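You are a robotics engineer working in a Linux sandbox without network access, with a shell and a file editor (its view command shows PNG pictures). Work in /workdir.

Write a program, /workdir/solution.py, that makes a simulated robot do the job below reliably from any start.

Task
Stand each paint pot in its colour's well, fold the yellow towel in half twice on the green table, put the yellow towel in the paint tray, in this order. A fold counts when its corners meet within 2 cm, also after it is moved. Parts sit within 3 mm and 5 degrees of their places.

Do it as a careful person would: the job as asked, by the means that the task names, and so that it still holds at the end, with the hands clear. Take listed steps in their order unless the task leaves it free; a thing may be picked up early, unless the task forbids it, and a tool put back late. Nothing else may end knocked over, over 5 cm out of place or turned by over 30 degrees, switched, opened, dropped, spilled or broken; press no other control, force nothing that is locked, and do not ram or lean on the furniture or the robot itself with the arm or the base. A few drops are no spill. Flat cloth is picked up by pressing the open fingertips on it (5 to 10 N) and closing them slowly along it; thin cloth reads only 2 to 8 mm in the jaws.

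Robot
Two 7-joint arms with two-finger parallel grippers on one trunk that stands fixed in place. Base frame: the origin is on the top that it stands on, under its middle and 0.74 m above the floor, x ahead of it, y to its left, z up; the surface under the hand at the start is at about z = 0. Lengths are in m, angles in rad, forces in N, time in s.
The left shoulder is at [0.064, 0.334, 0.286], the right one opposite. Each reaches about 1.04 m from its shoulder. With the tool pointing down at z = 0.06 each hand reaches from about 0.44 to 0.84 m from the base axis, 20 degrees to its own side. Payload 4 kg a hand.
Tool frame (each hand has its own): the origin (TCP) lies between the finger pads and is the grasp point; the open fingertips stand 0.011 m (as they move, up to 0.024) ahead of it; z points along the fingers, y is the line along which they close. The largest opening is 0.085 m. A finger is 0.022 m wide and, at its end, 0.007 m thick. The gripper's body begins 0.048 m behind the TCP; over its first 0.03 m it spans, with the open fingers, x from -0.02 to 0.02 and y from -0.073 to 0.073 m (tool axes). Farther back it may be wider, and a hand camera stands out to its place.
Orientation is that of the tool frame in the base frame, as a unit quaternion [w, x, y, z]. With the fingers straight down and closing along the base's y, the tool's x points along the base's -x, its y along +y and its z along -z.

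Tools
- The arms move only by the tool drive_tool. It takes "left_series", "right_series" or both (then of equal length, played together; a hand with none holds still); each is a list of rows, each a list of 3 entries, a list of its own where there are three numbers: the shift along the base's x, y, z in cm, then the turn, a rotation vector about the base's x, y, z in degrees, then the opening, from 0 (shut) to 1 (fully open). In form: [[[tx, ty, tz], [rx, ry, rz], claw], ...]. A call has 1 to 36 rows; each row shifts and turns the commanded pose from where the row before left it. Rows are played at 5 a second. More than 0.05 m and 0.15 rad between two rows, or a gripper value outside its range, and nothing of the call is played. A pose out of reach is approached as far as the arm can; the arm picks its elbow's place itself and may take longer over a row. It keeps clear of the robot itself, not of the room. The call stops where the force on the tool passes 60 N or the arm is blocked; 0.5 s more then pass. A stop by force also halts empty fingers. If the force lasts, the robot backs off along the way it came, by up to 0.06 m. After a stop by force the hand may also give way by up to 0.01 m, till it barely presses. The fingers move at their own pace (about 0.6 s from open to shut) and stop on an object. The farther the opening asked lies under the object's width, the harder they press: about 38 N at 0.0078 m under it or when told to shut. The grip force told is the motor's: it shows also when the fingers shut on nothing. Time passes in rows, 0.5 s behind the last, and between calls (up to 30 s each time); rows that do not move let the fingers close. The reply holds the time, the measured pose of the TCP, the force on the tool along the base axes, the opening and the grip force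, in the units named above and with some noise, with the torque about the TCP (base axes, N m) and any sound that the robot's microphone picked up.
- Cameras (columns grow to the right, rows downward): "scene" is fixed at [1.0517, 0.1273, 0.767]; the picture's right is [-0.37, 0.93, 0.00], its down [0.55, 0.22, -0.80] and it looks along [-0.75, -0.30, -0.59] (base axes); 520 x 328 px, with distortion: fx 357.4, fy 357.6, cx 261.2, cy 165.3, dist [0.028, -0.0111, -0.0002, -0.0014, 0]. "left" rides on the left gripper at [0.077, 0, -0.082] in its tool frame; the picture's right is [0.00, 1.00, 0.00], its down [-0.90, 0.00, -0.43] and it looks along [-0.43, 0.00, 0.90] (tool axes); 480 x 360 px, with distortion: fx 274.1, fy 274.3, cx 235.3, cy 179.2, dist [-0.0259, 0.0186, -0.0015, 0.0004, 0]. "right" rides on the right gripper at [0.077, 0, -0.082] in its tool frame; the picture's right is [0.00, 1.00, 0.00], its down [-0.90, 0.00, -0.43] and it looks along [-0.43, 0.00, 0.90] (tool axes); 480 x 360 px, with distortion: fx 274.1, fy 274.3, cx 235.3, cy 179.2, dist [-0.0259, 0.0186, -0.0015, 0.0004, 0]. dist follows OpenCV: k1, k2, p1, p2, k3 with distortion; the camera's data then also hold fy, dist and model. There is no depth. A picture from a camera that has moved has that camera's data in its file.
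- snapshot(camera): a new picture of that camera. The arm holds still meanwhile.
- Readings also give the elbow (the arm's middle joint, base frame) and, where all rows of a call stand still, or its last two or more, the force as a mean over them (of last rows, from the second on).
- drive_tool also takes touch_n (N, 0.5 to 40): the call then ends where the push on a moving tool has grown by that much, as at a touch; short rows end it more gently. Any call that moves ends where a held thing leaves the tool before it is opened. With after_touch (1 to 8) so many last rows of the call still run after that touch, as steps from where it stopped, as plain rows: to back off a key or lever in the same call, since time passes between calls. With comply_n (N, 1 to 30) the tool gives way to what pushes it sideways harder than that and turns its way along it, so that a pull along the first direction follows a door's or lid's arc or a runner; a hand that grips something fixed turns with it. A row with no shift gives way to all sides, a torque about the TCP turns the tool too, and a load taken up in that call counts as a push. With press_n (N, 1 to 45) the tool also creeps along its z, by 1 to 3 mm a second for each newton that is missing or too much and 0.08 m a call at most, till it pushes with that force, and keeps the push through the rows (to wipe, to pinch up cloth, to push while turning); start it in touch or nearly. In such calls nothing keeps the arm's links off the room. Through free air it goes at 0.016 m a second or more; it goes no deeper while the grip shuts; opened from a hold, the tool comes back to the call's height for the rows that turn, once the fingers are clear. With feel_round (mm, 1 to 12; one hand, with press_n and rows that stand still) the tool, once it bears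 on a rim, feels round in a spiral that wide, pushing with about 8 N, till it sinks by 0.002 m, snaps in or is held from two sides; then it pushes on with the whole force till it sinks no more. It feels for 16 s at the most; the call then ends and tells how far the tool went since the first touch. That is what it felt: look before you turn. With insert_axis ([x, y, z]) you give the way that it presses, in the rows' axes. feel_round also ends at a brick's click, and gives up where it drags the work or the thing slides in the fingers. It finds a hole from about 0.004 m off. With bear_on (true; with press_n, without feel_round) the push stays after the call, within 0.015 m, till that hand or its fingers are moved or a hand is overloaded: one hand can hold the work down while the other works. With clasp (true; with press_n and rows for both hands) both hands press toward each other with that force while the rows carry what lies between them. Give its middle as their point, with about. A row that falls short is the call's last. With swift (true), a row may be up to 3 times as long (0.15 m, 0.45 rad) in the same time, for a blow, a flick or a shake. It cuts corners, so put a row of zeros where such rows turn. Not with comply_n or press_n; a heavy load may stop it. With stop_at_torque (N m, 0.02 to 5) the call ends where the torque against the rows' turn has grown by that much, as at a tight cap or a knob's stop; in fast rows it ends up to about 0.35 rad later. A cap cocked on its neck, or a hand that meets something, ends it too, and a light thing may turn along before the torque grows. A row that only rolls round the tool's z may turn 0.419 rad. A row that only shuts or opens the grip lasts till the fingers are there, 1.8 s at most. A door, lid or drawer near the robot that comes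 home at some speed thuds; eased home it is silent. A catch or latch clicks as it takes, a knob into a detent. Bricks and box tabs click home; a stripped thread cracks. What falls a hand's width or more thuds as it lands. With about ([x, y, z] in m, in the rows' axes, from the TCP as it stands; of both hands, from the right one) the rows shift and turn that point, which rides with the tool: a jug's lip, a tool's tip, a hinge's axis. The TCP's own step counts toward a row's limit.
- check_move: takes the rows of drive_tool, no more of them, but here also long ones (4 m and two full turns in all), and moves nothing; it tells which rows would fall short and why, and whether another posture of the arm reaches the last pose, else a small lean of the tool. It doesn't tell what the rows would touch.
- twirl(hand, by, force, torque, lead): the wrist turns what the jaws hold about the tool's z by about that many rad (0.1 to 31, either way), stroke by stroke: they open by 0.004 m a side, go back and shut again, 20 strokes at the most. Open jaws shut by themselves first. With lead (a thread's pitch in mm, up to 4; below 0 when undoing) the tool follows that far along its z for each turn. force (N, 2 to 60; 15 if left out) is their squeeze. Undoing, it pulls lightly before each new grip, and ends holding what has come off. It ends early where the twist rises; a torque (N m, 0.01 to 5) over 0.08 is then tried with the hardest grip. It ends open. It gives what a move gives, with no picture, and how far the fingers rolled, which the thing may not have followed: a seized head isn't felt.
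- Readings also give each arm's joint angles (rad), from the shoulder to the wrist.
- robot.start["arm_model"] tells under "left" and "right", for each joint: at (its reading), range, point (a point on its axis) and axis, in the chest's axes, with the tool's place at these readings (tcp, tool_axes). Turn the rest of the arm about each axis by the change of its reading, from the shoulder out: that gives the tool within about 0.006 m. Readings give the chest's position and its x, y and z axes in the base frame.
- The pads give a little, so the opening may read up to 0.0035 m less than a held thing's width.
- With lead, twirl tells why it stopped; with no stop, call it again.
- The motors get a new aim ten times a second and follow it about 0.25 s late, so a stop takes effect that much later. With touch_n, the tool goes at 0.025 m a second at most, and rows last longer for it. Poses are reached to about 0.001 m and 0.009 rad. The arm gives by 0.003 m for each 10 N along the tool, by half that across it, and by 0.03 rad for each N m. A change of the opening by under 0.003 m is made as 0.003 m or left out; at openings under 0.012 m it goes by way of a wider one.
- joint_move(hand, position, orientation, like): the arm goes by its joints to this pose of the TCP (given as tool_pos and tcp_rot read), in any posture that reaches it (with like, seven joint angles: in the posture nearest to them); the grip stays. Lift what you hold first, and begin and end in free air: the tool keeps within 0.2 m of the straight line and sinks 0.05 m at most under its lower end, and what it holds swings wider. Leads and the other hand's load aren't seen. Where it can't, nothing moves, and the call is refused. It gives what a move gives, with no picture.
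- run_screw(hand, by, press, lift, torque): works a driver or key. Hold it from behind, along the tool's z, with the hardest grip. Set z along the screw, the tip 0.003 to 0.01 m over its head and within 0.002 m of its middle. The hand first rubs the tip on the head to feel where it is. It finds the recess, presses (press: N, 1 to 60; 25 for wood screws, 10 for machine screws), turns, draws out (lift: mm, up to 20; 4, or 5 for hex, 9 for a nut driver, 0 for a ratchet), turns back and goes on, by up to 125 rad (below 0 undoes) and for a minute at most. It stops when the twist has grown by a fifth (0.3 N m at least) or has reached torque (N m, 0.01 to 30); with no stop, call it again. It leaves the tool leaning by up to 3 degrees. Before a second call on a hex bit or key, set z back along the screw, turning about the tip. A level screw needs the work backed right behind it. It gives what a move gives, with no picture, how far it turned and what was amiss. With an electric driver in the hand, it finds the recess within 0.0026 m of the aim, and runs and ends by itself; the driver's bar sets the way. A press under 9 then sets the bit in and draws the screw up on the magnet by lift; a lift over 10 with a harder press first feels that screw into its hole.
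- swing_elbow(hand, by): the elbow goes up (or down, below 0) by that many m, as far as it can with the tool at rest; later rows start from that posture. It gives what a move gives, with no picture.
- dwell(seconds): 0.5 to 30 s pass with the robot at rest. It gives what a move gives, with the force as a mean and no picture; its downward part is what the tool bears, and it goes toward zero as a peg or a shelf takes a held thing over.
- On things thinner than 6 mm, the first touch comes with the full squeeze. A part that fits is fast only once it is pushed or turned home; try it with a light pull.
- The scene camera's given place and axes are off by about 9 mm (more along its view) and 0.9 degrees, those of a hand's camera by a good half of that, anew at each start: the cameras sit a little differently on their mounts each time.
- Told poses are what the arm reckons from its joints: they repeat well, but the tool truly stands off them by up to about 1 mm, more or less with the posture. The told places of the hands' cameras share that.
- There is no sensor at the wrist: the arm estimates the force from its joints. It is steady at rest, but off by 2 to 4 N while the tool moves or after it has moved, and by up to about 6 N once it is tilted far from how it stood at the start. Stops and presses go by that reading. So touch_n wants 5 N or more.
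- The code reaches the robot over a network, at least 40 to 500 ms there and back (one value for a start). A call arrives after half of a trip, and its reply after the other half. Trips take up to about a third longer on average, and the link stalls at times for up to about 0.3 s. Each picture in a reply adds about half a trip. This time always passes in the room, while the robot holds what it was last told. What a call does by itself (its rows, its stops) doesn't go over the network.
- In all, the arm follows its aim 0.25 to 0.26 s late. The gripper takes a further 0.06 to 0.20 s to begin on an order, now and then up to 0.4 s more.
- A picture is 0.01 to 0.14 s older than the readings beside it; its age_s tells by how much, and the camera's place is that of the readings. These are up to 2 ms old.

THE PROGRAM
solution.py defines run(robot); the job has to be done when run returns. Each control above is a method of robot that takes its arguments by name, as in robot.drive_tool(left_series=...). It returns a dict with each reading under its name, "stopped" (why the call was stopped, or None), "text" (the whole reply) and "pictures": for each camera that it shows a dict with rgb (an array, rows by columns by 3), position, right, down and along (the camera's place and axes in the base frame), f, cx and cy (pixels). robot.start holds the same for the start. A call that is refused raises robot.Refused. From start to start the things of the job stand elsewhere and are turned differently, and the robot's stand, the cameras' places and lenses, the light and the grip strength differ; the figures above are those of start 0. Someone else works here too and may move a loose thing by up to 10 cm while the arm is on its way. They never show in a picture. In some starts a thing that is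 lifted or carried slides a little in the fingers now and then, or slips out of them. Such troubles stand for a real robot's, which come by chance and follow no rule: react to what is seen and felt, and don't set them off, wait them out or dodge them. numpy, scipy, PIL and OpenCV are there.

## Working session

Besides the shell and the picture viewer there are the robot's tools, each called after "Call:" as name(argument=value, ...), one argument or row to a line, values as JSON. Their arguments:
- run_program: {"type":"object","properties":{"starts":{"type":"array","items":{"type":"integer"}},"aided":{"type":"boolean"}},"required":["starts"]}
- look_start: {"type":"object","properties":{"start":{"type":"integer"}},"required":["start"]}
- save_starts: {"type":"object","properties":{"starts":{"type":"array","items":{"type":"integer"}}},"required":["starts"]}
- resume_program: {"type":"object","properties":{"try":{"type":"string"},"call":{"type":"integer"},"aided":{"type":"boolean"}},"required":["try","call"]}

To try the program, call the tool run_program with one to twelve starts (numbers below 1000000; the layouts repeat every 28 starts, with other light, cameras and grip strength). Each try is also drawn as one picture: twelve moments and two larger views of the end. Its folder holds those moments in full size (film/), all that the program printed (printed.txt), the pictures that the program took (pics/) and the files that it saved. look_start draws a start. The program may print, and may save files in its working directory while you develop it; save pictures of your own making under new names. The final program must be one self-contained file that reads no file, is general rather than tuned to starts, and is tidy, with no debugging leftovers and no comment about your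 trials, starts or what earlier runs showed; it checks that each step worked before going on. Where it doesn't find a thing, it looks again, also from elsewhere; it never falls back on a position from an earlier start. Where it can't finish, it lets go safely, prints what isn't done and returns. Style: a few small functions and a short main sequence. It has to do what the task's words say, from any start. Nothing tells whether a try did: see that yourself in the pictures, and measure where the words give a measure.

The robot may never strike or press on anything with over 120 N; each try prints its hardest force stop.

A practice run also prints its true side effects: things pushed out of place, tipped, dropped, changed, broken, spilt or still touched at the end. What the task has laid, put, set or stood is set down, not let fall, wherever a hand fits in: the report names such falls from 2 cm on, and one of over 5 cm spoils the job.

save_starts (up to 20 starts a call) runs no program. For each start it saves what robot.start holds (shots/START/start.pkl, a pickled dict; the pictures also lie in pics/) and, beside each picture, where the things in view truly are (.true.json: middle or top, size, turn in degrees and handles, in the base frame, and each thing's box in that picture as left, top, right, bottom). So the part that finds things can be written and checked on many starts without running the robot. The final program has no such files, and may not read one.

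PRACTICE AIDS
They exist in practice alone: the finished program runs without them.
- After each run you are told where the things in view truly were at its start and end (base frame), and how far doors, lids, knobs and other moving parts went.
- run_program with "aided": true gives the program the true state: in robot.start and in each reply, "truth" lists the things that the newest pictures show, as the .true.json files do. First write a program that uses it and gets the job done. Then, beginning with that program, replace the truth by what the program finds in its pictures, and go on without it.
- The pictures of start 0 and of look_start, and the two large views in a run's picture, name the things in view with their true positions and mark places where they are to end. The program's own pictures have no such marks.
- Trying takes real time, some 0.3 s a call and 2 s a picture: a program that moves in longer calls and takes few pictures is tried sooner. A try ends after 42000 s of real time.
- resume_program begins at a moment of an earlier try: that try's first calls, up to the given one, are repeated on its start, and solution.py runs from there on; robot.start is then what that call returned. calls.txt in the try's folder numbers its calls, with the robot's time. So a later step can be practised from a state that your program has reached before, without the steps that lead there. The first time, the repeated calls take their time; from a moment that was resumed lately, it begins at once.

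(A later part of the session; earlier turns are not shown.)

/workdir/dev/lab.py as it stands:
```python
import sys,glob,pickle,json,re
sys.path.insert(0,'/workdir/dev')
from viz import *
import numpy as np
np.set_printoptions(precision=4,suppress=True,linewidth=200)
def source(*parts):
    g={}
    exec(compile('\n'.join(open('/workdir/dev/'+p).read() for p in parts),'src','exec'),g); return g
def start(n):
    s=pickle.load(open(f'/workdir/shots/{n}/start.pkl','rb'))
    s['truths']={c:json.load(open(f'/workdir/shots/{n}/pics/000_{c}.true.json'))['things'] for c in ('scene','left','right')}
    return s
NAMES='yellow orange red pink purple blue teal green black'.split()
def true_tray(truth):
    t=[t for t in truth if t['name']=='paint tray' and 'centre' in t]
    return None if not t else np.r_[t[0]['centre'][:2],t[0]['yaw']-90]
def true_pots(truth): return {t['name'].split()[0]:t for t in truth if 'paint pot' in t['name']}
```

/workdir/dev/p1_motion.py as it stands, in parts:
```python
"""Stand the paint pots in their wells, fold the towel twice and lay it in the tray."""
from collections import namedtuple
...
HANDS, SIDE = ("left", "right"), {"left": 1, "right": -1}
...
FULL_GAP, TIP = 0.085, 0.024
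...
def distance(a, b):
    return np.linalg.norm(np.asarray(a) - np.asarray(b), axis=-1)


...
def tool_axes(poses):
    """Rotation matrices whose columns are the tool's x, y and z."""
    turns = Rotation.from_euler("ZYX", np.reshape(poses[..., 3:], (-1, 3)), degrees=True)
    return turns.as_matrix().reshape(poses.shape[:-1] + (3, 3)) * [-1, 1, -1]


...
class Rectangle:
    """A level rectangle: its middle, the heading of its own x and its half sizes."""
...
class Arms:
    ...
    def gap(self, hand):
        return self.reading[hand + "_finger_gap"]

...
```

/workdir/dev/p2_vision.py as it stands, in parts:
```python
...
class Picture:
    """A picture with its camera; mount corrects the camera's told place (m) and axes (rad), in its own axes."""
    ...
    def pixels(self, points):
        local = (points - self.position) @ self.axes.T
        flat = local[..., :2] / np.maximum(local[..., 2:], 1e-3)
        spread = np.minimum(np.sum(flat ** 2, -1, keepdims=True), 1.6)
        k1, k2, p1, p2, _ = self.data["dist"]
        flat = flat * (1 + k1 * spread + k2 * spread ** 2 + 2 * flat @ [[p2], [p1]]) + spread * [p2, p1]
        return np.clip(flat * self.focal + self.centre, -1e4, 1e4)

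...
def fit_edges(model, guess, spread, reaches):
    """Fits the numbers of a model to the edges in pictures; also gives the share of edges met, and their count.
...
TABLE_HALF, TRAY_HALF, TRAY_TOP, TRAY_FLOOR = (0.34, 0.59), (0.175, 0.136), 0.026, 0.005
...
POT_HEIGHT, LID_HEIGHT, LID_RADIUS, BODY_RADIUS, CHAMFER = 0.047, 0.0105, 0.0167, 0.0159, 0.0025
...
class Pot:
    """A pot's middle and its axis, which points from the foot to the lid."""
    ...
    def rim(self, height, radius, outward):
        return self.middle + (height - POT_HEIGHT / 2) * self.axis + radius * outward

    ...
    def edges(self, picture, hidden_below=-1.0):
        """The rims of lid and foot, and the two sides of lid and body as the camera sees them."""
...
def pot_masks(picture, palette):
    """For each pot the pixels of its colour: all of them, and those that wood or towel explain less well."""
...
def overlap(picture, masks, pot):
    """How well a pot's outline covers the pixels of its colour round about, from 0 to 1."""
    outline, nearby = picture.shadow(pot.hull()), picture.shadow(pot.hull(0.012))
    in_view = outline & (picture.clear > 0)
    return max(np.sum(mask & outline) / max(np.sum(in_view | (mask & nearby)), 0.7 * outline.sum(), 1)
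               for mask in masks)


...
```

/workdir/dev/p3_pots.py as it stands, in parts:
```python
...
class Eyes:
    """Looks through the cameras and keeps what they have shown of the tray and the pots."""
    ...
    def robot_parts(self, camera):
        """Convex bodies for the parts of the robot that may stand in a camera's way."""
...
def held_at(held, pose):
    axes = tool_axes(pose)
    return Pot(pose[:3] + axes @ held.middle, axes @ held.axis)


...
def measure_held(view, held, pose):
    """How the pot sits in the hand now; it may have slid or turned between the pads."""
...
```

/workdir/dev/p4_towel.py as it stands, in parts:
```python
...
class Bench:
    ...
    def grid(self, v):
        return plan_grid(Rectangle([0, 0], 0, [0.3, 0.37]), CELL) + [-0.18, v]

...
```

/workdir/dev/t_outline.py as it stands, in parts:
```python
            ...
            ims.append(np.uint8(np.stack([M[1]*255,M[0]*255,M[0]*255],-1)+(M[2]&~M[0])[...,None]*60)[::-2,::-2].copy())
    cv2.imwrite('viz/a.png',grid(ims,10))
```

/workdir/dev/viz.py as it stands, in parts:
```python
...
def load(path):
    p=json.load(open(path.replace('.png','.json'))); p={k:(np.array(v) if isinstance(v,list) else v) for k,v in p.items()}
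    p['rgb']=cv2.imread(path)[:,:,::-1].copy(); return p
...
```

```bash
cd /workdir; for d in runs/017_start*; do echo "== $d"; grep -E "^(HELD|LOWER|MOVED|SEATED|INSPECT|SEARCH)|held thing" $d/log.txt | awk '/^HELD/{h=$0; sub(/.*-> /,"",h); next} /^LOWER False/{print "   LF",h,"|",substr($0,13); next} /^MOVED.*False/{print "  ",$0} /held thing/{print "   SLIP",substr($0,1,70)} /^SEATED.*False/{print "  ",$0}' | sed 's/  */ /g' | cut -c1-190; done
```

```text
== runs/017_start29
 LF [ 0.0003 -0.0002 0.0028] [ 0.01 -0. 0.0001] | [ 0.1713 0.0088 0.0605 179.7618 0.5735 0. ] [-0.0004 -0.0007 0.0084 0.0095 -0.1149 0.1137]
 LF [-0.0021 -0.0001 0.0054] [ 0.2721 -0. 0.0406] | [ 0.1625 0.0056 0.0647 179.7618 16.3847 0. ] [-0.0008 0.0007 0.0211 -0.2344 -0.1734 -0.0673]
 LF [ 0.0003 -0.0004 -0.0016] [ 0.0119 -0. 0.0036] | [ 0.1622 0.0038 0.063 179.7618 17.0986 0. ] [ 0.0004 0.0008 0.0227 -0.2182 0.0368 0.0471]
 SLIP [59] t=157.5 r=610 R 26 [0.4732, -0.253, 0.1145] F [-0.8, -0.1, -0.4]
 MOVED green False [ 0.493 -0.215 0.016 90. ] t=235
 LF [-0.0006 -0.0006 0.0013] [ 0.246 -0. 0.0312] | [ 0.2822 -0.0001 0.0572 181.9526 14.3519 0. ] [ 0.0001 0.0007 0.0221 -0.3537 0.1275 -0.1434]
 LF [ 0.0001 0.0003 -0.0001] [-0.0006 0. -0.0002] | [ 0.2821 0.0003 0.0571 181.9526 14.3166 0. ] [ 0.0001 0.0001 0.022 0.1009 0.0507 -0.2032]
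 LF [ 0.0011 -0. -0.0009] [0.0128 0. 0.0033] | [ 0.2869 -0.0039 0.0558 181.9526 15.0727 0. ] [ 0.0005 0.0003 0.0231 -0.2496 0.2184 -0.2339]
 MOVED purple False [ 0.445 -0.718 0.024 0. ] t=477
 LF [ 0.0008 -0.0007 -0.0032] [ 0.2285 -0. 0.0359] | [ 0.2944 -0.0077 0.0529 182.4132 15.5827 0. ] [ 0.0004 0.0005 0.0226 0.0115 -0.408 -0.0239]
 LF [0.0003 0.0005 0.0005] [-0.0043 0. -0.0012] | [ 0.2943 -0.0074 0.0534 182.4132 15.3294 0. ] [ 0.0005 0.0003 0.0219 -0.1698 0.3085 -0.5013]
 LF [-0.0033 0.0001 0.0003] [ 0.1157 -0. 0.0395] | [ 0.2987 -0.0117 0.0539 182.4132 22.3361 0. ] [-0.0002 0.0003 0.0211 -0.0745 0.3962 0.0025]
 MOVED purple False [ 0.44 -0.711 0.024 0. ] t=619
 MOVED red False [ 0.237 -0.662 0.024 0. ] t=756
 MOVED red False [ 0.238 -0.662 0.024 0. ] t=869
 MOVED orange False [ 0.241 -0.523 0.024 0. ] t=979
== runs/017_start31
 SLIP [29] t=92.9 r=284 R 27 [0.3586, -0.1195, 0.1184] F [0.1, -0.4, 1.4] g
 MOVED black False [ 0.343 -0.153 0.017 89. ] t=102
 SLIP [41] t=119.5 r=390 R 35 [0.332, -0.1381, 0.1092] F [-0.4, -0.1, 1.0] 
 MOVED black False [ 0.347 -0.154 0.024 0. ] t=129
 SLIP [53] t=149.4 r=507 R 16 [0.1737, 0.0636, 0.1184] F [0.8, -0.9, 0.7] g
 SEATED [1] False []
 MOVED green False [ 0.14 0.063 0.03 55. ] t=161
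 SLIP [109] t=322.9 r=1233 R 14 [0.0489, 0.1163, 0.1195] F [0.3, 0.0, 0.5] 
 MOVED green False [ 0.077 0.094 0.017 89. ] t=332
 SLIP [218] t=575.8 r=2268 L 22 [0.3679, -0.1745, 0.0885] F [-1.3, 1.3, -1.
 MOVED black False [ 0.356 -0.165 0.017 89. ] t=587
== runs/017_start39
 MOVED teal False [ 0.375 -0.44 0.024 0. ] t=169
 SEATED [0, 1, 2, 3, 4, 5, 6, 7, 8] False [0, 1, 2, 3, 4, 5, 6, 7]
 MOVED yellow False [0.437 0.058 0.029 0. ] t=453
== runs/017_start52
 SLIP [106] t=239.2 r=920 L 22 [0.311, -0.0097, 0.1189] F [-1.0, 0.7, -0.2]
 MOVED pink False [ 0.241 -0.071 0.024 0. ] t=247
 SLIP [159] t=334.7 r=1319 L 18 [0.3298, 0.061, 0.1187] F [0.9, 0.5, -0.4] 
 MOVED yellow False [ 0.249 0.053 0.017 89. ] t=342
 LF [ 0.0003 -0.0002 -0.0002] [ 0.2323 -0. 0.0284] | [ 0.4319 0.4102 0.0558 180.2262 13.6966 0. ] [-0.0005 0.0005 0.0229 -0.0798 0.4394 0.2492]
 LF [ 0.0006 -0.0003 0.0004] [-0.001 0. -0.0002] | [ 0.4319 0.4105 0.0561 180.2262 13.6381 0. ] [ 0.0001 0.0003 0.0224 0.2281 -0.1981 -0.0619]
== runs/017_start56
== runs/017_start61
 LF [-0.0012 0.0012 -0.0016] [0.2562 0. 0.0355] | [ 0.1287 0.0091 0.0551 179.9847 15.3129 0. ] [-0.0005 0.0001 0.0205 -0.3221 0.3156 0.0693]
 LF [-0.0004 0.0002 0.0003] [-0.0057 -0. -0.0015] | [ 0.1291 0.0092 0.0556 179.9847 14.9746 0. ] [-0.0001 0.0001 0.0204 -0.22 -0.0278 -0.0309]
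 MOVED black False [ 0.372 -0.441 0.024 0. ] t=184
 LF [ 0.0002 0.0011 -0.0031] [0.2038 0. 0.018 ] | [ 0.1371 0.0043 0.0538 180.9117 10.9313 0. ] [-0.0004 0.0006 0.0143 0.2396 0.2047 -0.0029]
 LF [-0.0014 -0.0002 0.0006] [ 0.0273 -0. 0.0057] | [ 0.139 0.0049 0.0545 180.9117 12.5295 0. ] [-0.0004 -0. 0.0215 0.0355 0.3262 0.222 ]
 LF [ 0.0014 -0. -0.0006] [-0.0374 0. -0.0076] | [ 0.1419 0.0039 0.0538 180.9117 10.3443 0. ] [ 0.0001 0.0011 0.0143 0.2476 -0.3611 0.1013]
 LF [-0.0023 0.0005 -0.003 ] [ 0.2658 -0. 0.0992] | [ 0.2175 0.0076 0.053 180.689 28.6143 0. ] [-0. 0.0007 0.0217 0.132 0.0975 -0.0264]
 LF [-0.0004 0.0004 0.0003] [-0.0033 -0. -0.0018] | [ 0.2175 0.0079 0.0535 180.689 28.3994 0. ] [-0.0004 0. 0.0211 0.164 0.2005 0.0992]
 LF [ 0.0011 0.0009 -0.0035] [0.1857 0. 0.0168] | [ 0.2982 0.0076 0.0524 181.5111 10.5299 0. ] [-0.0005 0.0003 0.0136 -0.0135 -0.0894 0.0218]
 LF [-0.0013 0.0004 0.0011] [ 0.0404 -0. 0.0084] | [ 0.2992 0.0082 0.0536 181.5111 12.8941 0. ] [ 0.0003 -0.0002 0.0217 -0.2398 -0.0369 0.028 ]
 LF [ 0.0004 0.0002 -0.0008] [0.0084 0. 0.002 ] | [ 0.302 0.0021 0.0527 181.5111 13.3857 0. ] [-0.0008 -0.0002 0.0213 0.2029 0.1699 -0.1425]
 MOVED purple False [ 0.449 -0.591 0.024 0. ] t=473
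 LF [-0.0024 0.0006 -0.0016] [ 0.2515 -0. 0.04 ] | [ 0.3795 0.0034 0.0543 181.1557 16.3573 0. ] [-0.0001 0.0004 0.0208 0.0267 0.1928 0.172 ]
 LF [ 0.0007 0.0003 -0.0001] [0.0023 0. 0.0007] | [ 0.3794 0.0032 0.0539 181.1557 16.4936 0. ] [-0.0001 -0.0003 0.0214 -0.1603 0.0608 -0.3182]
 LF [-0.0001 -0.0001 -0.0002] [-0.0039 0. -0.0011] | [ 0.3828 -0.0004 0.0538 181.1557 16.2633 0. ] [-0.0011 0.0006 0.0207 0.112 0.4189 -0.0459]
 MOVED purple False [ 0.448 -0.593 0.024 0. ] t=612
 MOVED red False [ 0.137 -0.622 0.024 0. ] t=758
 MOVED red False [ 0.137 -0.622 0.024 0. ] t=870
 MOVED orange False [ 0.358 -0.533 0.024 0. ] t=979
== runs/017_start65
 LF [-0.0015 0.0002 -0.0022] [ 0.2595 -0. 0.0346] | [ 0.2801 0.0084 0.0541 180.2891 15.1076 0. ] [ 0.0002 0.0007 0.0215 0.2677 -0.1749 -0.1581]
 LF [-0.0008 -0.0001 0.0001] [-0.0086 0. -0.0023] | [ 0.2812 0.0084 0.0545 180.2891 14.5961 0. ] [-0.0005 0.0005 0.0209 -0.1408 0.3356 0.2505]
== runs/017_start75
== runs/017_start90
 SEATED [0] False []
 MOVED black False [ 0.178 -0.316 0.024 0. ] t=236
 MOVED green False [-0.077 -0.066 0.024 0. ] t=307
 MOVED green False [-0.077 -0.066 0.024 0. ] t=307
 SEATED [0, 1, 2, 3, 4, 5, 6, 7, 8] False [0, 1, 2, 3, 4, 5, 6, 7]
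 MOVED yellow False [0.599 0.122 0.029 0. ] t=561
== runs/017_start92
 SEATED [0, 1, 2, 3, 4, 5, 6, 7, 8] False [0, 1, 2, 3, 4, 5, 6, 7]
 MOVED yellow False [0.438 0.409 0.029 0. ] t=490
== runs/017_start98
== runs/017_start99
 LF [ 0.0011 -0.0005 0.0027] [0.229 0. 0.0265] | [ 0.2769 0.0084 0.0587 180.1096 13.2205 0. ] [-0.0001 0.0009 0.0222 0.2277 0.1056 -0.076 ]
 LF [-0.0003 -0.0004 -0.0002] [-0.002 0. -0.0005] | [ 0.2773 0.0081 0.0586 180.1096 13.103 0. ] [-0.0003 0.0012 0.0223 0.1107 0.1092 -0.0899]
 LF [ 0.0007 0.0004 -0.001 ] [0.0113 0. 0.0027] | [ 0.277 0.0079 0.0574 180.1096 13.7701 0. ] [-0.0001 0.0011 0.0226 -0.3298 -0.1026 0.089 ]
 LF [ 0.0007 0.0004 -0.001 ] [0.0113 0. 0.0027] | [ 0.298 -0.6497 0.0521 120.1551 -0.015 -0.2557] [ 0.0004 0.0002 0.0089 -0.3131 0.2709 0.24 ]
 MOVED purple False [ 0.296 -0.645 0.024 0. ] t=340
 LF [-0.0002 -0.001 -0.0032] [ 0.261 -0. 0.04 ] | [ 0.2784 0.0115 0.0525 179.7374 16.2941 0. ] [-0.0006 0.0011 0.0222 -0.092 0.0308 -0.0509]
 LF [0.0002 0.0004 0.0004] [-0.0069 0. -0.002 ] | [ 0.2779 0.0121 0.0529 179.7374 15.8797 0. ] [ 0.0003 0.0004 0.0217 0.2296 -0.0086 -0.2361]
 SLIP [167] t=408.5 r=1651 R 32 [0.3931, -0.037, 0.117] F [-0.2, 0.4, -0.6]
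 MOVED pink False [ 0.487 -0.022 0.017 89. ] t=418
```

```bash
cd /workdir; cat dev/t_held.py; sed -n 1,25p dev/t_bundle.py; for s in 29 61 65 99 52; do ls runs/017_start$s/held* | sed 's/.*held//; s/.pkl//' | tr '\n' ' '; echo; grep -B12 "^HELD.*\] \[ *0\.\(2\|18\)[0-9]* " runs/017_start$s/log.txt | grep snap | cut -c1-30 | tr '\n' ' '; echo; done
```

```text
from lab import *
g=source('p1_motion.py','p2_vision.py','p3_pots.py'); globals().update(g)
def one(d,n,mount=None,k=4):
    s=pickle.load(open(glob.glob(f'{d}/s{n:03d}_*.pkl')[0],'rb')); s['pic']['rgb']=cv2.imdecode(s['png'],1)[:,:,::-1].copy()
    cal=pickle.load(open(d+'/cal.pkl','rb')); h=pickle.load(open(f'{d}/held{n:03d}.pkl','rb'))
    p=Picture(s['pic'],np.zeros(6) if mount is None else mount)
    pot=held_at(Pot(*h['held']),h['pose'])
    c=p.pixels(pot.middle); o=np.int32(c-[70,75])
    im=cv2.resize(cv2.copyMakeBorder(s['pic']['rgb'][:,:,::-1],0,100,0,0,0)[o[1]:o[1]+150,o[0]:o[0]+140],None,fx=k,fy=k,interpolation=cv2.INTER_CUBIC)
    _,pts,_,f=pot.edges(p)
    for q in p.pixels(pts[f]): cv2.circle(im,tuple(np.int32((q-o+0.5)*k)),1,(255,0,255),-1)
    return im
if __name__=='__main__':
    ims=[one('runs/016_start15',n) for n in (31,65,139) if glob.glob(f'runs/016_start15/held{n:03d}.pkl')]
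    cv2.imwrite('viz/held.png',grid(ims,3))
from lab import *
g=source('p1_motion.py','p2_vision.py','p3_pots.py'); globals().update(g)
NAM='black green teal blue purple pink red orange yellow'.split()
G0=dict(hx=.175,hy=.136,pitch=.338/9,wx0=0.,wy=-.1004,rx=.01625,ry=.01625,ly=-.1268,lx=.0138,lh=.0065,lz=0.,lidr=.017,lidr2=.017,lidh=.01,br0=.015,br1=.015,ph=.047,footz=0.)
KEYS=list(G0)
ring=direction(np.arange(0,360,15))
def tray_model(G,place):
    tray=Rectangle(place[:2],place[2],[G['hx'],G['hy']]); P=[];N=[];C=[]
    p,n=sides_of(tray.half,16); P.append(raised(p,.026));N.append(n);C+=['out%d'%(i//16) for i in range(64)]
    lp,ln=sides_of(np.array([G['lx'],G['lh']]),3)
    for k in range(9):
        x=G['wx0']+G['pitch']*(k-4)
        P.append(raised(lp+[x,G['ly']],.026+G['lz']));N.append(ln);C+=['lab%d_%d'%(i//3,k) for i in range(12)]
        P.append(raised(ring*[G['rx'],G['ry']]+[x,G['wy']],.026));N.append(ring);C+=['well%02d_%d'%(i,k) for i in range(24)]
    P=np.vstack(P);P[:,:2]=tray.world(P[:,:2]);N=raised(np.vstack(N)@tray.axes,0)
    return P,N,np.array(C)
def pot_model(G,xy,eye):
    r=raised(direction(np.arange(0,360,10)),0); c=np.r_[xy,0]; e=eye-c; lv=e*[1,1,0]; lean=.015/np.linalg.norm(lv); lean=min(lean,.9)
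    gr=[lean*unit(lv)+w*np.sqrt(1-lean**2)*np.cross(UP,unit(lv)) for w in (1,-1)]
    hs=np.linspace(.003,.027,7)
    P=[c+r*G['lidr']+UP*G['ph'],c+r*G['lidr2']+UP*(G['ph']-G['lidh']),c+r*G['br0']+UP*G['footz'],[c+o*(G['br0']+(G['br1']-G['br0'])*h/.037)+UP*h for o in gr for h in hs]]
    T=np.vstack([np.cross(UP,r)]*3+[np.tile(UP,(14,1))]); near=r@e>.03
    side=e[2]<2.6*np.linalg.norm(lv)
    F=np.r_[np.ones(36,bool),near&side,near&side,np.full(14,side)]
    C=['top'+'fn'[int(k)] for k in near]+['lidlow']*36+['foot']*36+['side']*14
030 043 048 054 093 106 120 136 151 156 162 205 210 216 259 272 312 352 
[43] snap right  [48] snap right  [54] snap right  [131] snap left  [136] snap left  [146] snap right  [151] snap right  [156] snap right  [162] snap right  [200] snap right  [205] snap right  [210] snap right  [216] snap right  
026 031 037 077 082 088 102 118 123 139 155 160 166 209 214 220 266 279 318 357 
[19] snap right  [21] snap right  [26] snap right  [31] snap right  [37] snap right  [72] snap right  [77] snap right  [82] snap right  [88] snap right  [113] snap left  [118] snap left  [148] snap right  [150] snap right  [155] snap right  [160] snap right  [166] snap right  [204] snap right  [209] snap right  [214] snap right  [220] snap right  
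043 057 070 087 101 106 120 136 151 164 
[96] snap right  [101] snap right  [106] snap right  [131] snap left  [136] snap left  
040 053 066 083 096 101 107 149 154 180 194 207 220 233 
[91] snap right  [96] snap right  [101] snap right  [107] snap right  [144] snap right  [149] snap right  [154] snap right  
032 050 067 081 094 120 134 147 172 189 203 208 214 
[198] snap left  [203] snap left  [208] snap left  [214] snap left  
```

```bash
cd /workdir; cat > dev/t_held2.py <<'E'
from lab import *
g=source('p1_motion.py','p2_vision.py','p3_pots.py'); globals().update(g)
NAM='black green teal blue purple pink red orange yellow'.split()
def case(d,n):
    s=pickle.load(open(glob.glob(f'{d}/s{n:03d}_*.pkl')[0],'rb')); s['pic']['rgb']=cv2.imdecode(s['png'],1)[:,:,::-1].copy()
    cal=pickle.load(open(d+'/cal.pkl','rb')); h=pickle.load(open(f'{d}/held{n:03d}.pkl','rb'))
    class A(Arms):
        def __init__(a): a.reading=s['reading']; a.opening={k:min(1,a.gap(k)/FULL_GAP) for k in HANDS}; a.things={}
    e=Eyes(A()); e.palette=cal['palette']; e.tray=Rectangle(cal['tray'][:2],cal['tray'][2],TRAY_HALF)
    p=Picture(s['pic'],cal['mounts'][s['camera']],e.robot_parts(s['camera'])); held=Pot(*h['held']); pot=held_at(held,h['pose'])
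    T=[t for t in s['truth'] if 'paint pot' in t['name']]; t=min(T,key=lambda t:distance(t['centre'],pot.middle)); k=NAM.index(t['name'].split()[0])
    return p,pot_masks(p,e.palette)[k],held,h['pose'],t
def draw(p,pots,label,k=4):
    c=p.pixels(pots[0].middle); o=np.int32(c-[60,65])
    im=cv2.resize(cv2.copyMakeBorder(p.data['rgb'][:,:,::-1],0,100,0,0,0)[o[1]:o[1]+130,o[0]:o[0]+120],None,fx=k,fy=k,interpolation=cv2.INTER_CUBIC)
    for pot,col in zip(pots,[(255,0,255),(0,255,0)]):
        _,pts,_,f=pot.edges(p)
        for q in p.pixels(pts[f]): cv2.circle(im,tuple(np.int32((q-o+0.5)*k)),1,col,-1)
    cv2.putText(im,label,(3,14),0,0.5,(255,255,255),1); return im
if __name__=='__main__':
    ims=[]
    for s,n in ((29,43),(29,106),(61,26),(61,155),(65,101),(52,203)):
        p,M,held,pose,t=case(f'runs/017_start{s}',n); r=measure_held((p,M),held,pose)
        ims.append(draw(p,[held_at(held,pose),held_at(r,pose)],f'{s} {n} true tilt {t["tilt"]} fit {np.degrees(np.arccos(held_at(r,pose).axis[2])):.0f}'))
        print(s,n,t['centre'],held_at(held,pose).middle,held_at(r,pose).middle)
    cv2.imwrite('viz/a.png',grid(ims,3))
E
python3 dev/t_held2.py
```

```text
29 43 [0.172, 0.064, 0.086] [0.1728 0.064  0.0888] [0.1729 0.064  0.0859]
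29 106 [0.171, 0.052, 0.09] [0.1725 0.0519 0.0903] [0.1719 0.0522 0.0903]
61 26 [0.133, 0.063, 0.09] [0.1334 0.0636 0.0901] [0.1336 0.0626 0.0898]
61 155 [0.3, 0.061, 0.091] [0.3016 0.0614 0.091 ] [0.303  0.0605 0.0945]
65 101 [0.284, 0.063, 0.091] [0.2838 0.0635 0.0909] [0.2823 0.0633 0.0931]
52 203 [0.436, 0.465, 0.087] [0.4368 0.4658 0.0903] [0.4371 0.466  0.0905]
```

View /workdir/viz/a.png

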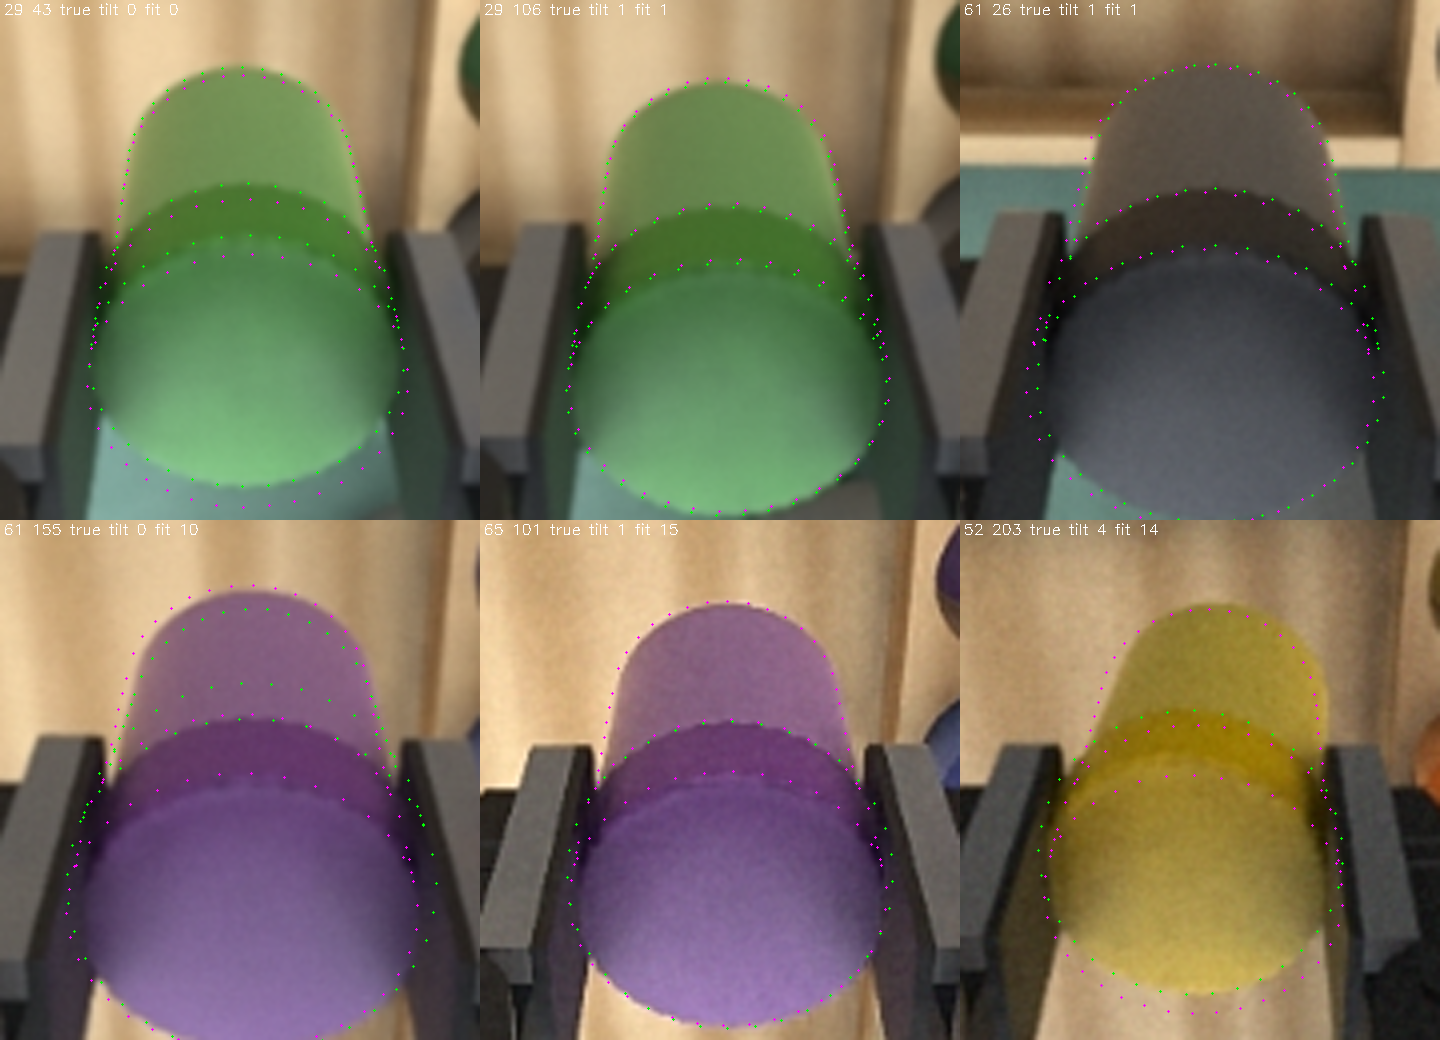

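```bash
cd /workdir; cat > dev/t_held3.py <<'E'
import t_held2
from t_held2 import *
import os
files=[(d,int(f[-7:-4])) for d in sorted(glob.glob('runs/017_start*')) for f in sorted(glob.glob(d+'/held*.pkl'))]
part=int(sys.argv[1]); files=files[part::2]
def fit(view,held,pose,guess,spread,play):
    lid=held.rim(POT_HEIGHT-LID_HEIGHT/2,0,0)
    def slid(n):
        turn=Rotation.from_rotvec([n[4],n[3],0]).as_matrix(); return held_at(Pot(lid+turn@(held.middle-lid)+n[:3],turn@held.axis),pose)
    scale=view[0].focal[0]/distance(slid(np.array(guess)).middle,view[0].position)
    n,share,count=fit_edges(lambda v:[slid(v).edges(view[0])],guess,np.array(spread),np.maximum(np.array([play,.003,.001])*scale,2))
    return dict(n=n,share=share,count=count,ov=overlap(*view,slid(n)),mid=slid(n).middle,axis=slid(n).axis)
out=[]
for d,n in files:
    p,M,held,pose,t=case(d,n); down=-tool_axes(pose)[2]
    F=[fit((p,M),held,pose,np.zeros(5),[.0007]*3+[.01,.01],.002)]
    F+=[fit((p,M),held,pose,np.r_[drop*down,turn,0],[.002,.001,.003,.08,.04],.003) for drop in (0,.004,.008) for turn in (0,-.25,.25)]
    out.append(dict(d=d,k=n,t=t,nom=held_at(held,pose).middle,nomaxis=held_at(held,pose).axis,F=F))
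pickle.dump(out,open(f'/tmp/held{part}.pkl','wb'))
E
python3 dev/t_held3.py 0 & python3 dev/t_held3.py 1; wait; cat > /tmp/e.py <<'E'
import pickle,numpy as np
np.set_printoptions(precision=1,suppress=True,linewidth=200)
O=sorted(pickle.load(open('/tmp/held0.pkl','rb'))+pickle.load(open('/tmp/held1.pkl','rb')),key=lambda o:(o['d'],o['k']))
tilt=lambda a:np.degrees(np.arccos(min(a[2],1)))
print(len(O))
for o in O:
    F=o['F']; met=[f['share']*f['count'] for f in F]; b=int(np.argmax(met[1:]))+1; c=np.array(o['t']['centre'])
    e0,eb=1000*(F[0]['mid']-c),1000*(F[b]['mid']-c)
    if np.abs(e0).max()>1.8 or np.abs(eb).max()>1.8 or abs(tilt(F[0]['axis'])-o['t']['tilt'])>2.5 or abs(tilt(F[b]['axis'])-o['t']['tilt'])>2.5:
        print(o['d'][-7:],o['k'],o['t']['name'][:5],'true tilt',o['t']['tilt'],'nom',1000*(o['nom']-c),'%.0f'%tilt(o['nomaxis']),'| tight',e0,'%.0f'%tilt(F[0]['axis']),'%d/%d'%(met[0],F[0]['count']),'| loose',b,eb,'%.0f'%tilt(F[b]['axis']),'%d/%d'%(met[b],F[b]['count']))
E
python3 /tmp/e.py
```

```text
143
start29 48 green true tilt 4 nom [0.9 1.5 7.5] 0 | tight [3.  0.3 5.2] 3 37/59 | loose 9 [ 0.3  0.1 -0.8] 5 60/61
start29 54 green true tilt 10 nom [1.4 0.8 1.1] 17 | tight [1.6 0.9 2.7] 17 17/21 | loose 9 [  6.2   1.5 -11.3] 4 27/70
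start29 156 purpl true tilt 1 nom [0.4 0.6 2.2] 15 | tight [0.3 0.4 2.2] 14 20/20 | loose 3 [5.8 0.7 5.7] 8 39/55
start29 162 purpl true tilt 4 nom [0.6 0.2 2.7] 14 | tight [1.6 0.3 3.5] 15 20/20 | loose 3 [ 0.5  0.1 -0.4] 4 50/56
start29 210 purpl true tilt 2 nom [0.9 0.9 3. ] 15 | tight [1.3 0.4 2.4] 15 19/20 | loose 3 [ 0.9  0.3 -0.7] 2 49/54
start29 216 purpl true tilt 8 nom [ 2.5 -0.1  2.5] 16 | tight [ 3.1 -0.3  3.5] 16 19/19 | loose 3 [ 0.5 -0.5 -0.8] 8 48/52
start31 67 green true tilt 79 nom [-0.6  0.3 -0.6] 90 | tight [-2.1 -0.5  1.9] 90 26/52 | loose 1 [-0.1 -1.3  3.2] 100 36/53
start31 180 red p true tilt 0 nom [-0.7  0.3  2.3] 0 | tight [-1.3 -1.  -0.7] 1 48/57 | loose 6 [-1.9 -1.  -1.6] 2 56/59
start31 231 black true tilt 1 nom [-0.   0.2 -0.5] 0 | tight [ 2.  -0.3 -0.3] 1 30/34 | loose 2 [ 2.7 -0.2 -0.1] 1 34/41
start31 256 green true tilt 9 nom [0.7 0.3 0.6] 0 | tight [0.7 0.  2.9] 1 20/20 | loose 2 [ 0.3 -0.4 -1.6] 10 51/54
start52 120 pink  true tilt 4 nom [-0.3  0.9  4.7] 0 | tight [ 1.1 -0.3  1.7] 1 40/57 | loose 5 [0.3 0.4 0.3] 4 53/58
start52 172 yello true tilt 86 nom [ 1.  -0.5  2.3] 90 | tight [ 0.7 -0.8  1.2] 89 44/64 | loose 2 [ 1.4 -1.2  2. ] 83 46/65
start52 189 yello true tilt 2 nom [ 0.6 -0.2 -0.5] 0 | tight [ 1.4 -0.1 -1.6] 1 20/21 | loose 2 [ 1.9 -0.7 -1.4] 2 46/56
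start52 208 yello true tilt 4 nom [0.5 1.5 4.1] 14 | tight [1.1 1.6 3.7] 14 20/20 | loose 3 [0.4 1.1 0.2] 4 51/55
start52 214 yello true tilt 8 nom [3.  1.5 3.5] 14 | tight [3.  0.8 4.4] 14 18/19 | loose 3 [1.1 1.1 0.3] 6 36/54
start56 107 pink  true tilt 1 nom [-0.2  0.4  0.4] 0 | tight [-0.   0.   0.8] 0 13/21 | loose 2 [-3.9 -0.1  1.1] 12 21/21
start61 31 black true tilt 1 nom [-1.6 -1.8  1.2] 16 | tight [-1.8 -1.5  0.9] 15 17/18 | loose 9 [ 2.  -1.6 -1.7] 6 36/54
start61 37 black true tilt 4 nom [-2.3 -1.5  0.7] 15 | tight [-2.4 -0.7  0.1] 14 16/18 | loose 3 [ 5.3 -0.8  4.9] 5 36/50
start61 82 black true tilt 0 nom [ 2.  -1.   3.4] 11 | tight [ 4.4 -0.6  4.6] 8 32/50 | loose 3 [ 0.3 -1.  -0.3] 0 42/51
start61 88 black true tilt 2 nom [ 0.3 -1.1  1.8] 12 | tight [ 1.9 -0.9  2.2] 10 23/50 | loose 3 [ 0.6 -1.3 -0.9] 3 43/50
start61 123 teal  true tilt 0 nom [-2.3 -0.9  1.9] 17 | tight [-2.4 -0.6  1.6] 16 20/20 | loose 1 [ 0.6 -1.   3.4] 12 20/20
start61 160 purpl true tilt 1 nom [ 1.8 -0.5  3.5] 11 | tight [ 4.6 -0.9  4.6] 9 33/52 | loose 3 [ 0.2 -1.  -0.7] 1 47/55
start61 166 purpl true tilt 4 nom [ 2.  -0.7  1.9] 13 | tight [ 2.7 -0.8  2.8] 14 20/20 | loose 3 [ 0.7 -1.  -1.3] 4 50/55
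start61 214 purpl true tilt 2 nom [-2. -1.  1.] 16 | tight [-1.1 -1.4  0.8] 17 20/21 | loose 3 [ 0.2 -1.3 -1.3] 2 47/54
start61 220 purpl true tilt 1 nom [-1.2 -1.   1.8] 16 | tight [-1.1 -1.   1.7] 16 20/21 | loose 3 [ 4.4 -0.9  5. ] 9 34/51
start65 57 green true tilt 0 nom [ 0.8  0.1 -0.5] 0 | tight [1.  0.  0.8] 0 35/46 | loose 2 [ 2.2 -0.   1.2] 1 41/46
start65 106 purpl true tilt 3 nom [-2.3 -0.   1.8] 15 | tight [-3.1 -0.1  1.7] 14 18/21 | loose 9 [ 3.  -0.4  4.1] 6 39/54
start92 31 black true tilt 0 nom [ 0.8 -0.1 -0.4] 0 | tight [ 1.2  0.  -0.6] 0 34/46 | loose 1 [ 2.4 -0.2 -0.4] 1 47/58
start98 97 pink  true tilt 0 nom [ 1.1 -0.2 -0.1] 0 | tight [ 1.3 -2.1  0.1] 0 48/58 | loose 3 [ 0.9 -2.  -0.2] 1 48/58
start99 96 purpl true tilt 4 nom [-1.9  0.9  6.3] 0 | tight [-0.6  0.3  1.9] 3 45/56 | loose 1 [-1.6  0.5  0.2] 4 48/57
start99 101 purpl true tilt 4 nom [0.5 1.2 3.7] 14 | tight [0.3 1.5 4.1] 14 19/20 | loose 3 [4.6 0.6 6.9] 9 42/57
start99 107 purpl true tilt 5 nom [-0.2  2.1  3.3] 13 | tight [0.6 1.6 4.4] 14 20/20 | loose 3 [-1.1  0.9  0.5] 5 50/57
start99 154 purpl true tilt 1 nom [-1.3  1.3  2.9] 16 | tight [-1.1  0.8  2.5] 16 19/20 | loose 3 [-0.4  1.1 -0. ] 1 46/52
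start99 180 pink  true tilt 6 nom [-2.2 -0.3 -1.2] 0 | tight [-0.1 -0.4  0.3] 1 10/21 | loose 3 [5.  0.9 0.4] 13 21/21
start99 194 pink  true tilt 1 nom [-1.   0.5  0.7] 0 | tight [-1.1  0.7  1.1] 1 51/55 | loose 6 [-1.8  0.8 -0.3] 1 54/56
```

```bash
cd /workdir; ls dev; wc -l dev/p*.py; ls runs | tail -30
```

```text
base0.py
base1.py
build.sh
bundle_result.pkl
common.py
common2.py
common3.py
devlog.py
exp1.py
exp10.py
exp11.py
exp12.py
exp2.py
exp3.py
exp4.py
exp5.py
exp6.py
exp7.py
exp8.py
exp9.py
fake.py
fake10.py
fake6.py
fake7.py
fake8.py
fake9.py
fakep.py
faket.py
hooks_pots.py
hooks_towel.py
lab.py
p1_motion.py
p1_old.py
p1_old2.py
p2_vision.py
p3_pots.py
p4_towel.py
p5_main.py
pinchlog.py
t_bundle.py
t_bundle2.py
t_cal.py
t_feas.py
t_feas2.py
t_feas3.py
t_held.py
t_held2.py
t_held3.py
t_hem.py
t_ins.py
t_lying.py
t_outline.py
t_pots.py
t_prof.py
t_scene.py
t_tray.py
viz.py
   383 dev/p1_motion.py
   310 dev/p1_old.py
   350 dev/p1_old2.py
   326 dev/p2_vision.py
   494 dev/p3_pots.py
   436 dev/p4_towel.py
    48 dev/p5_main.py
    14 dev/pinchlog.py
  2361 total
015_start25
015_start27
015_start3
015_start5
015_start8
015_start9
016_start1
016_start12
016_start14
016_start15
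016_start18
016_start19
016_start24
016_start3
016_start5
016_start6
016_start8
016_start9
017_start29
017_start31
017_start39
017_start52
017_start56
017_start61
017_start65
017_start75
017_start90
017_start92
017_start98
017_start99
```

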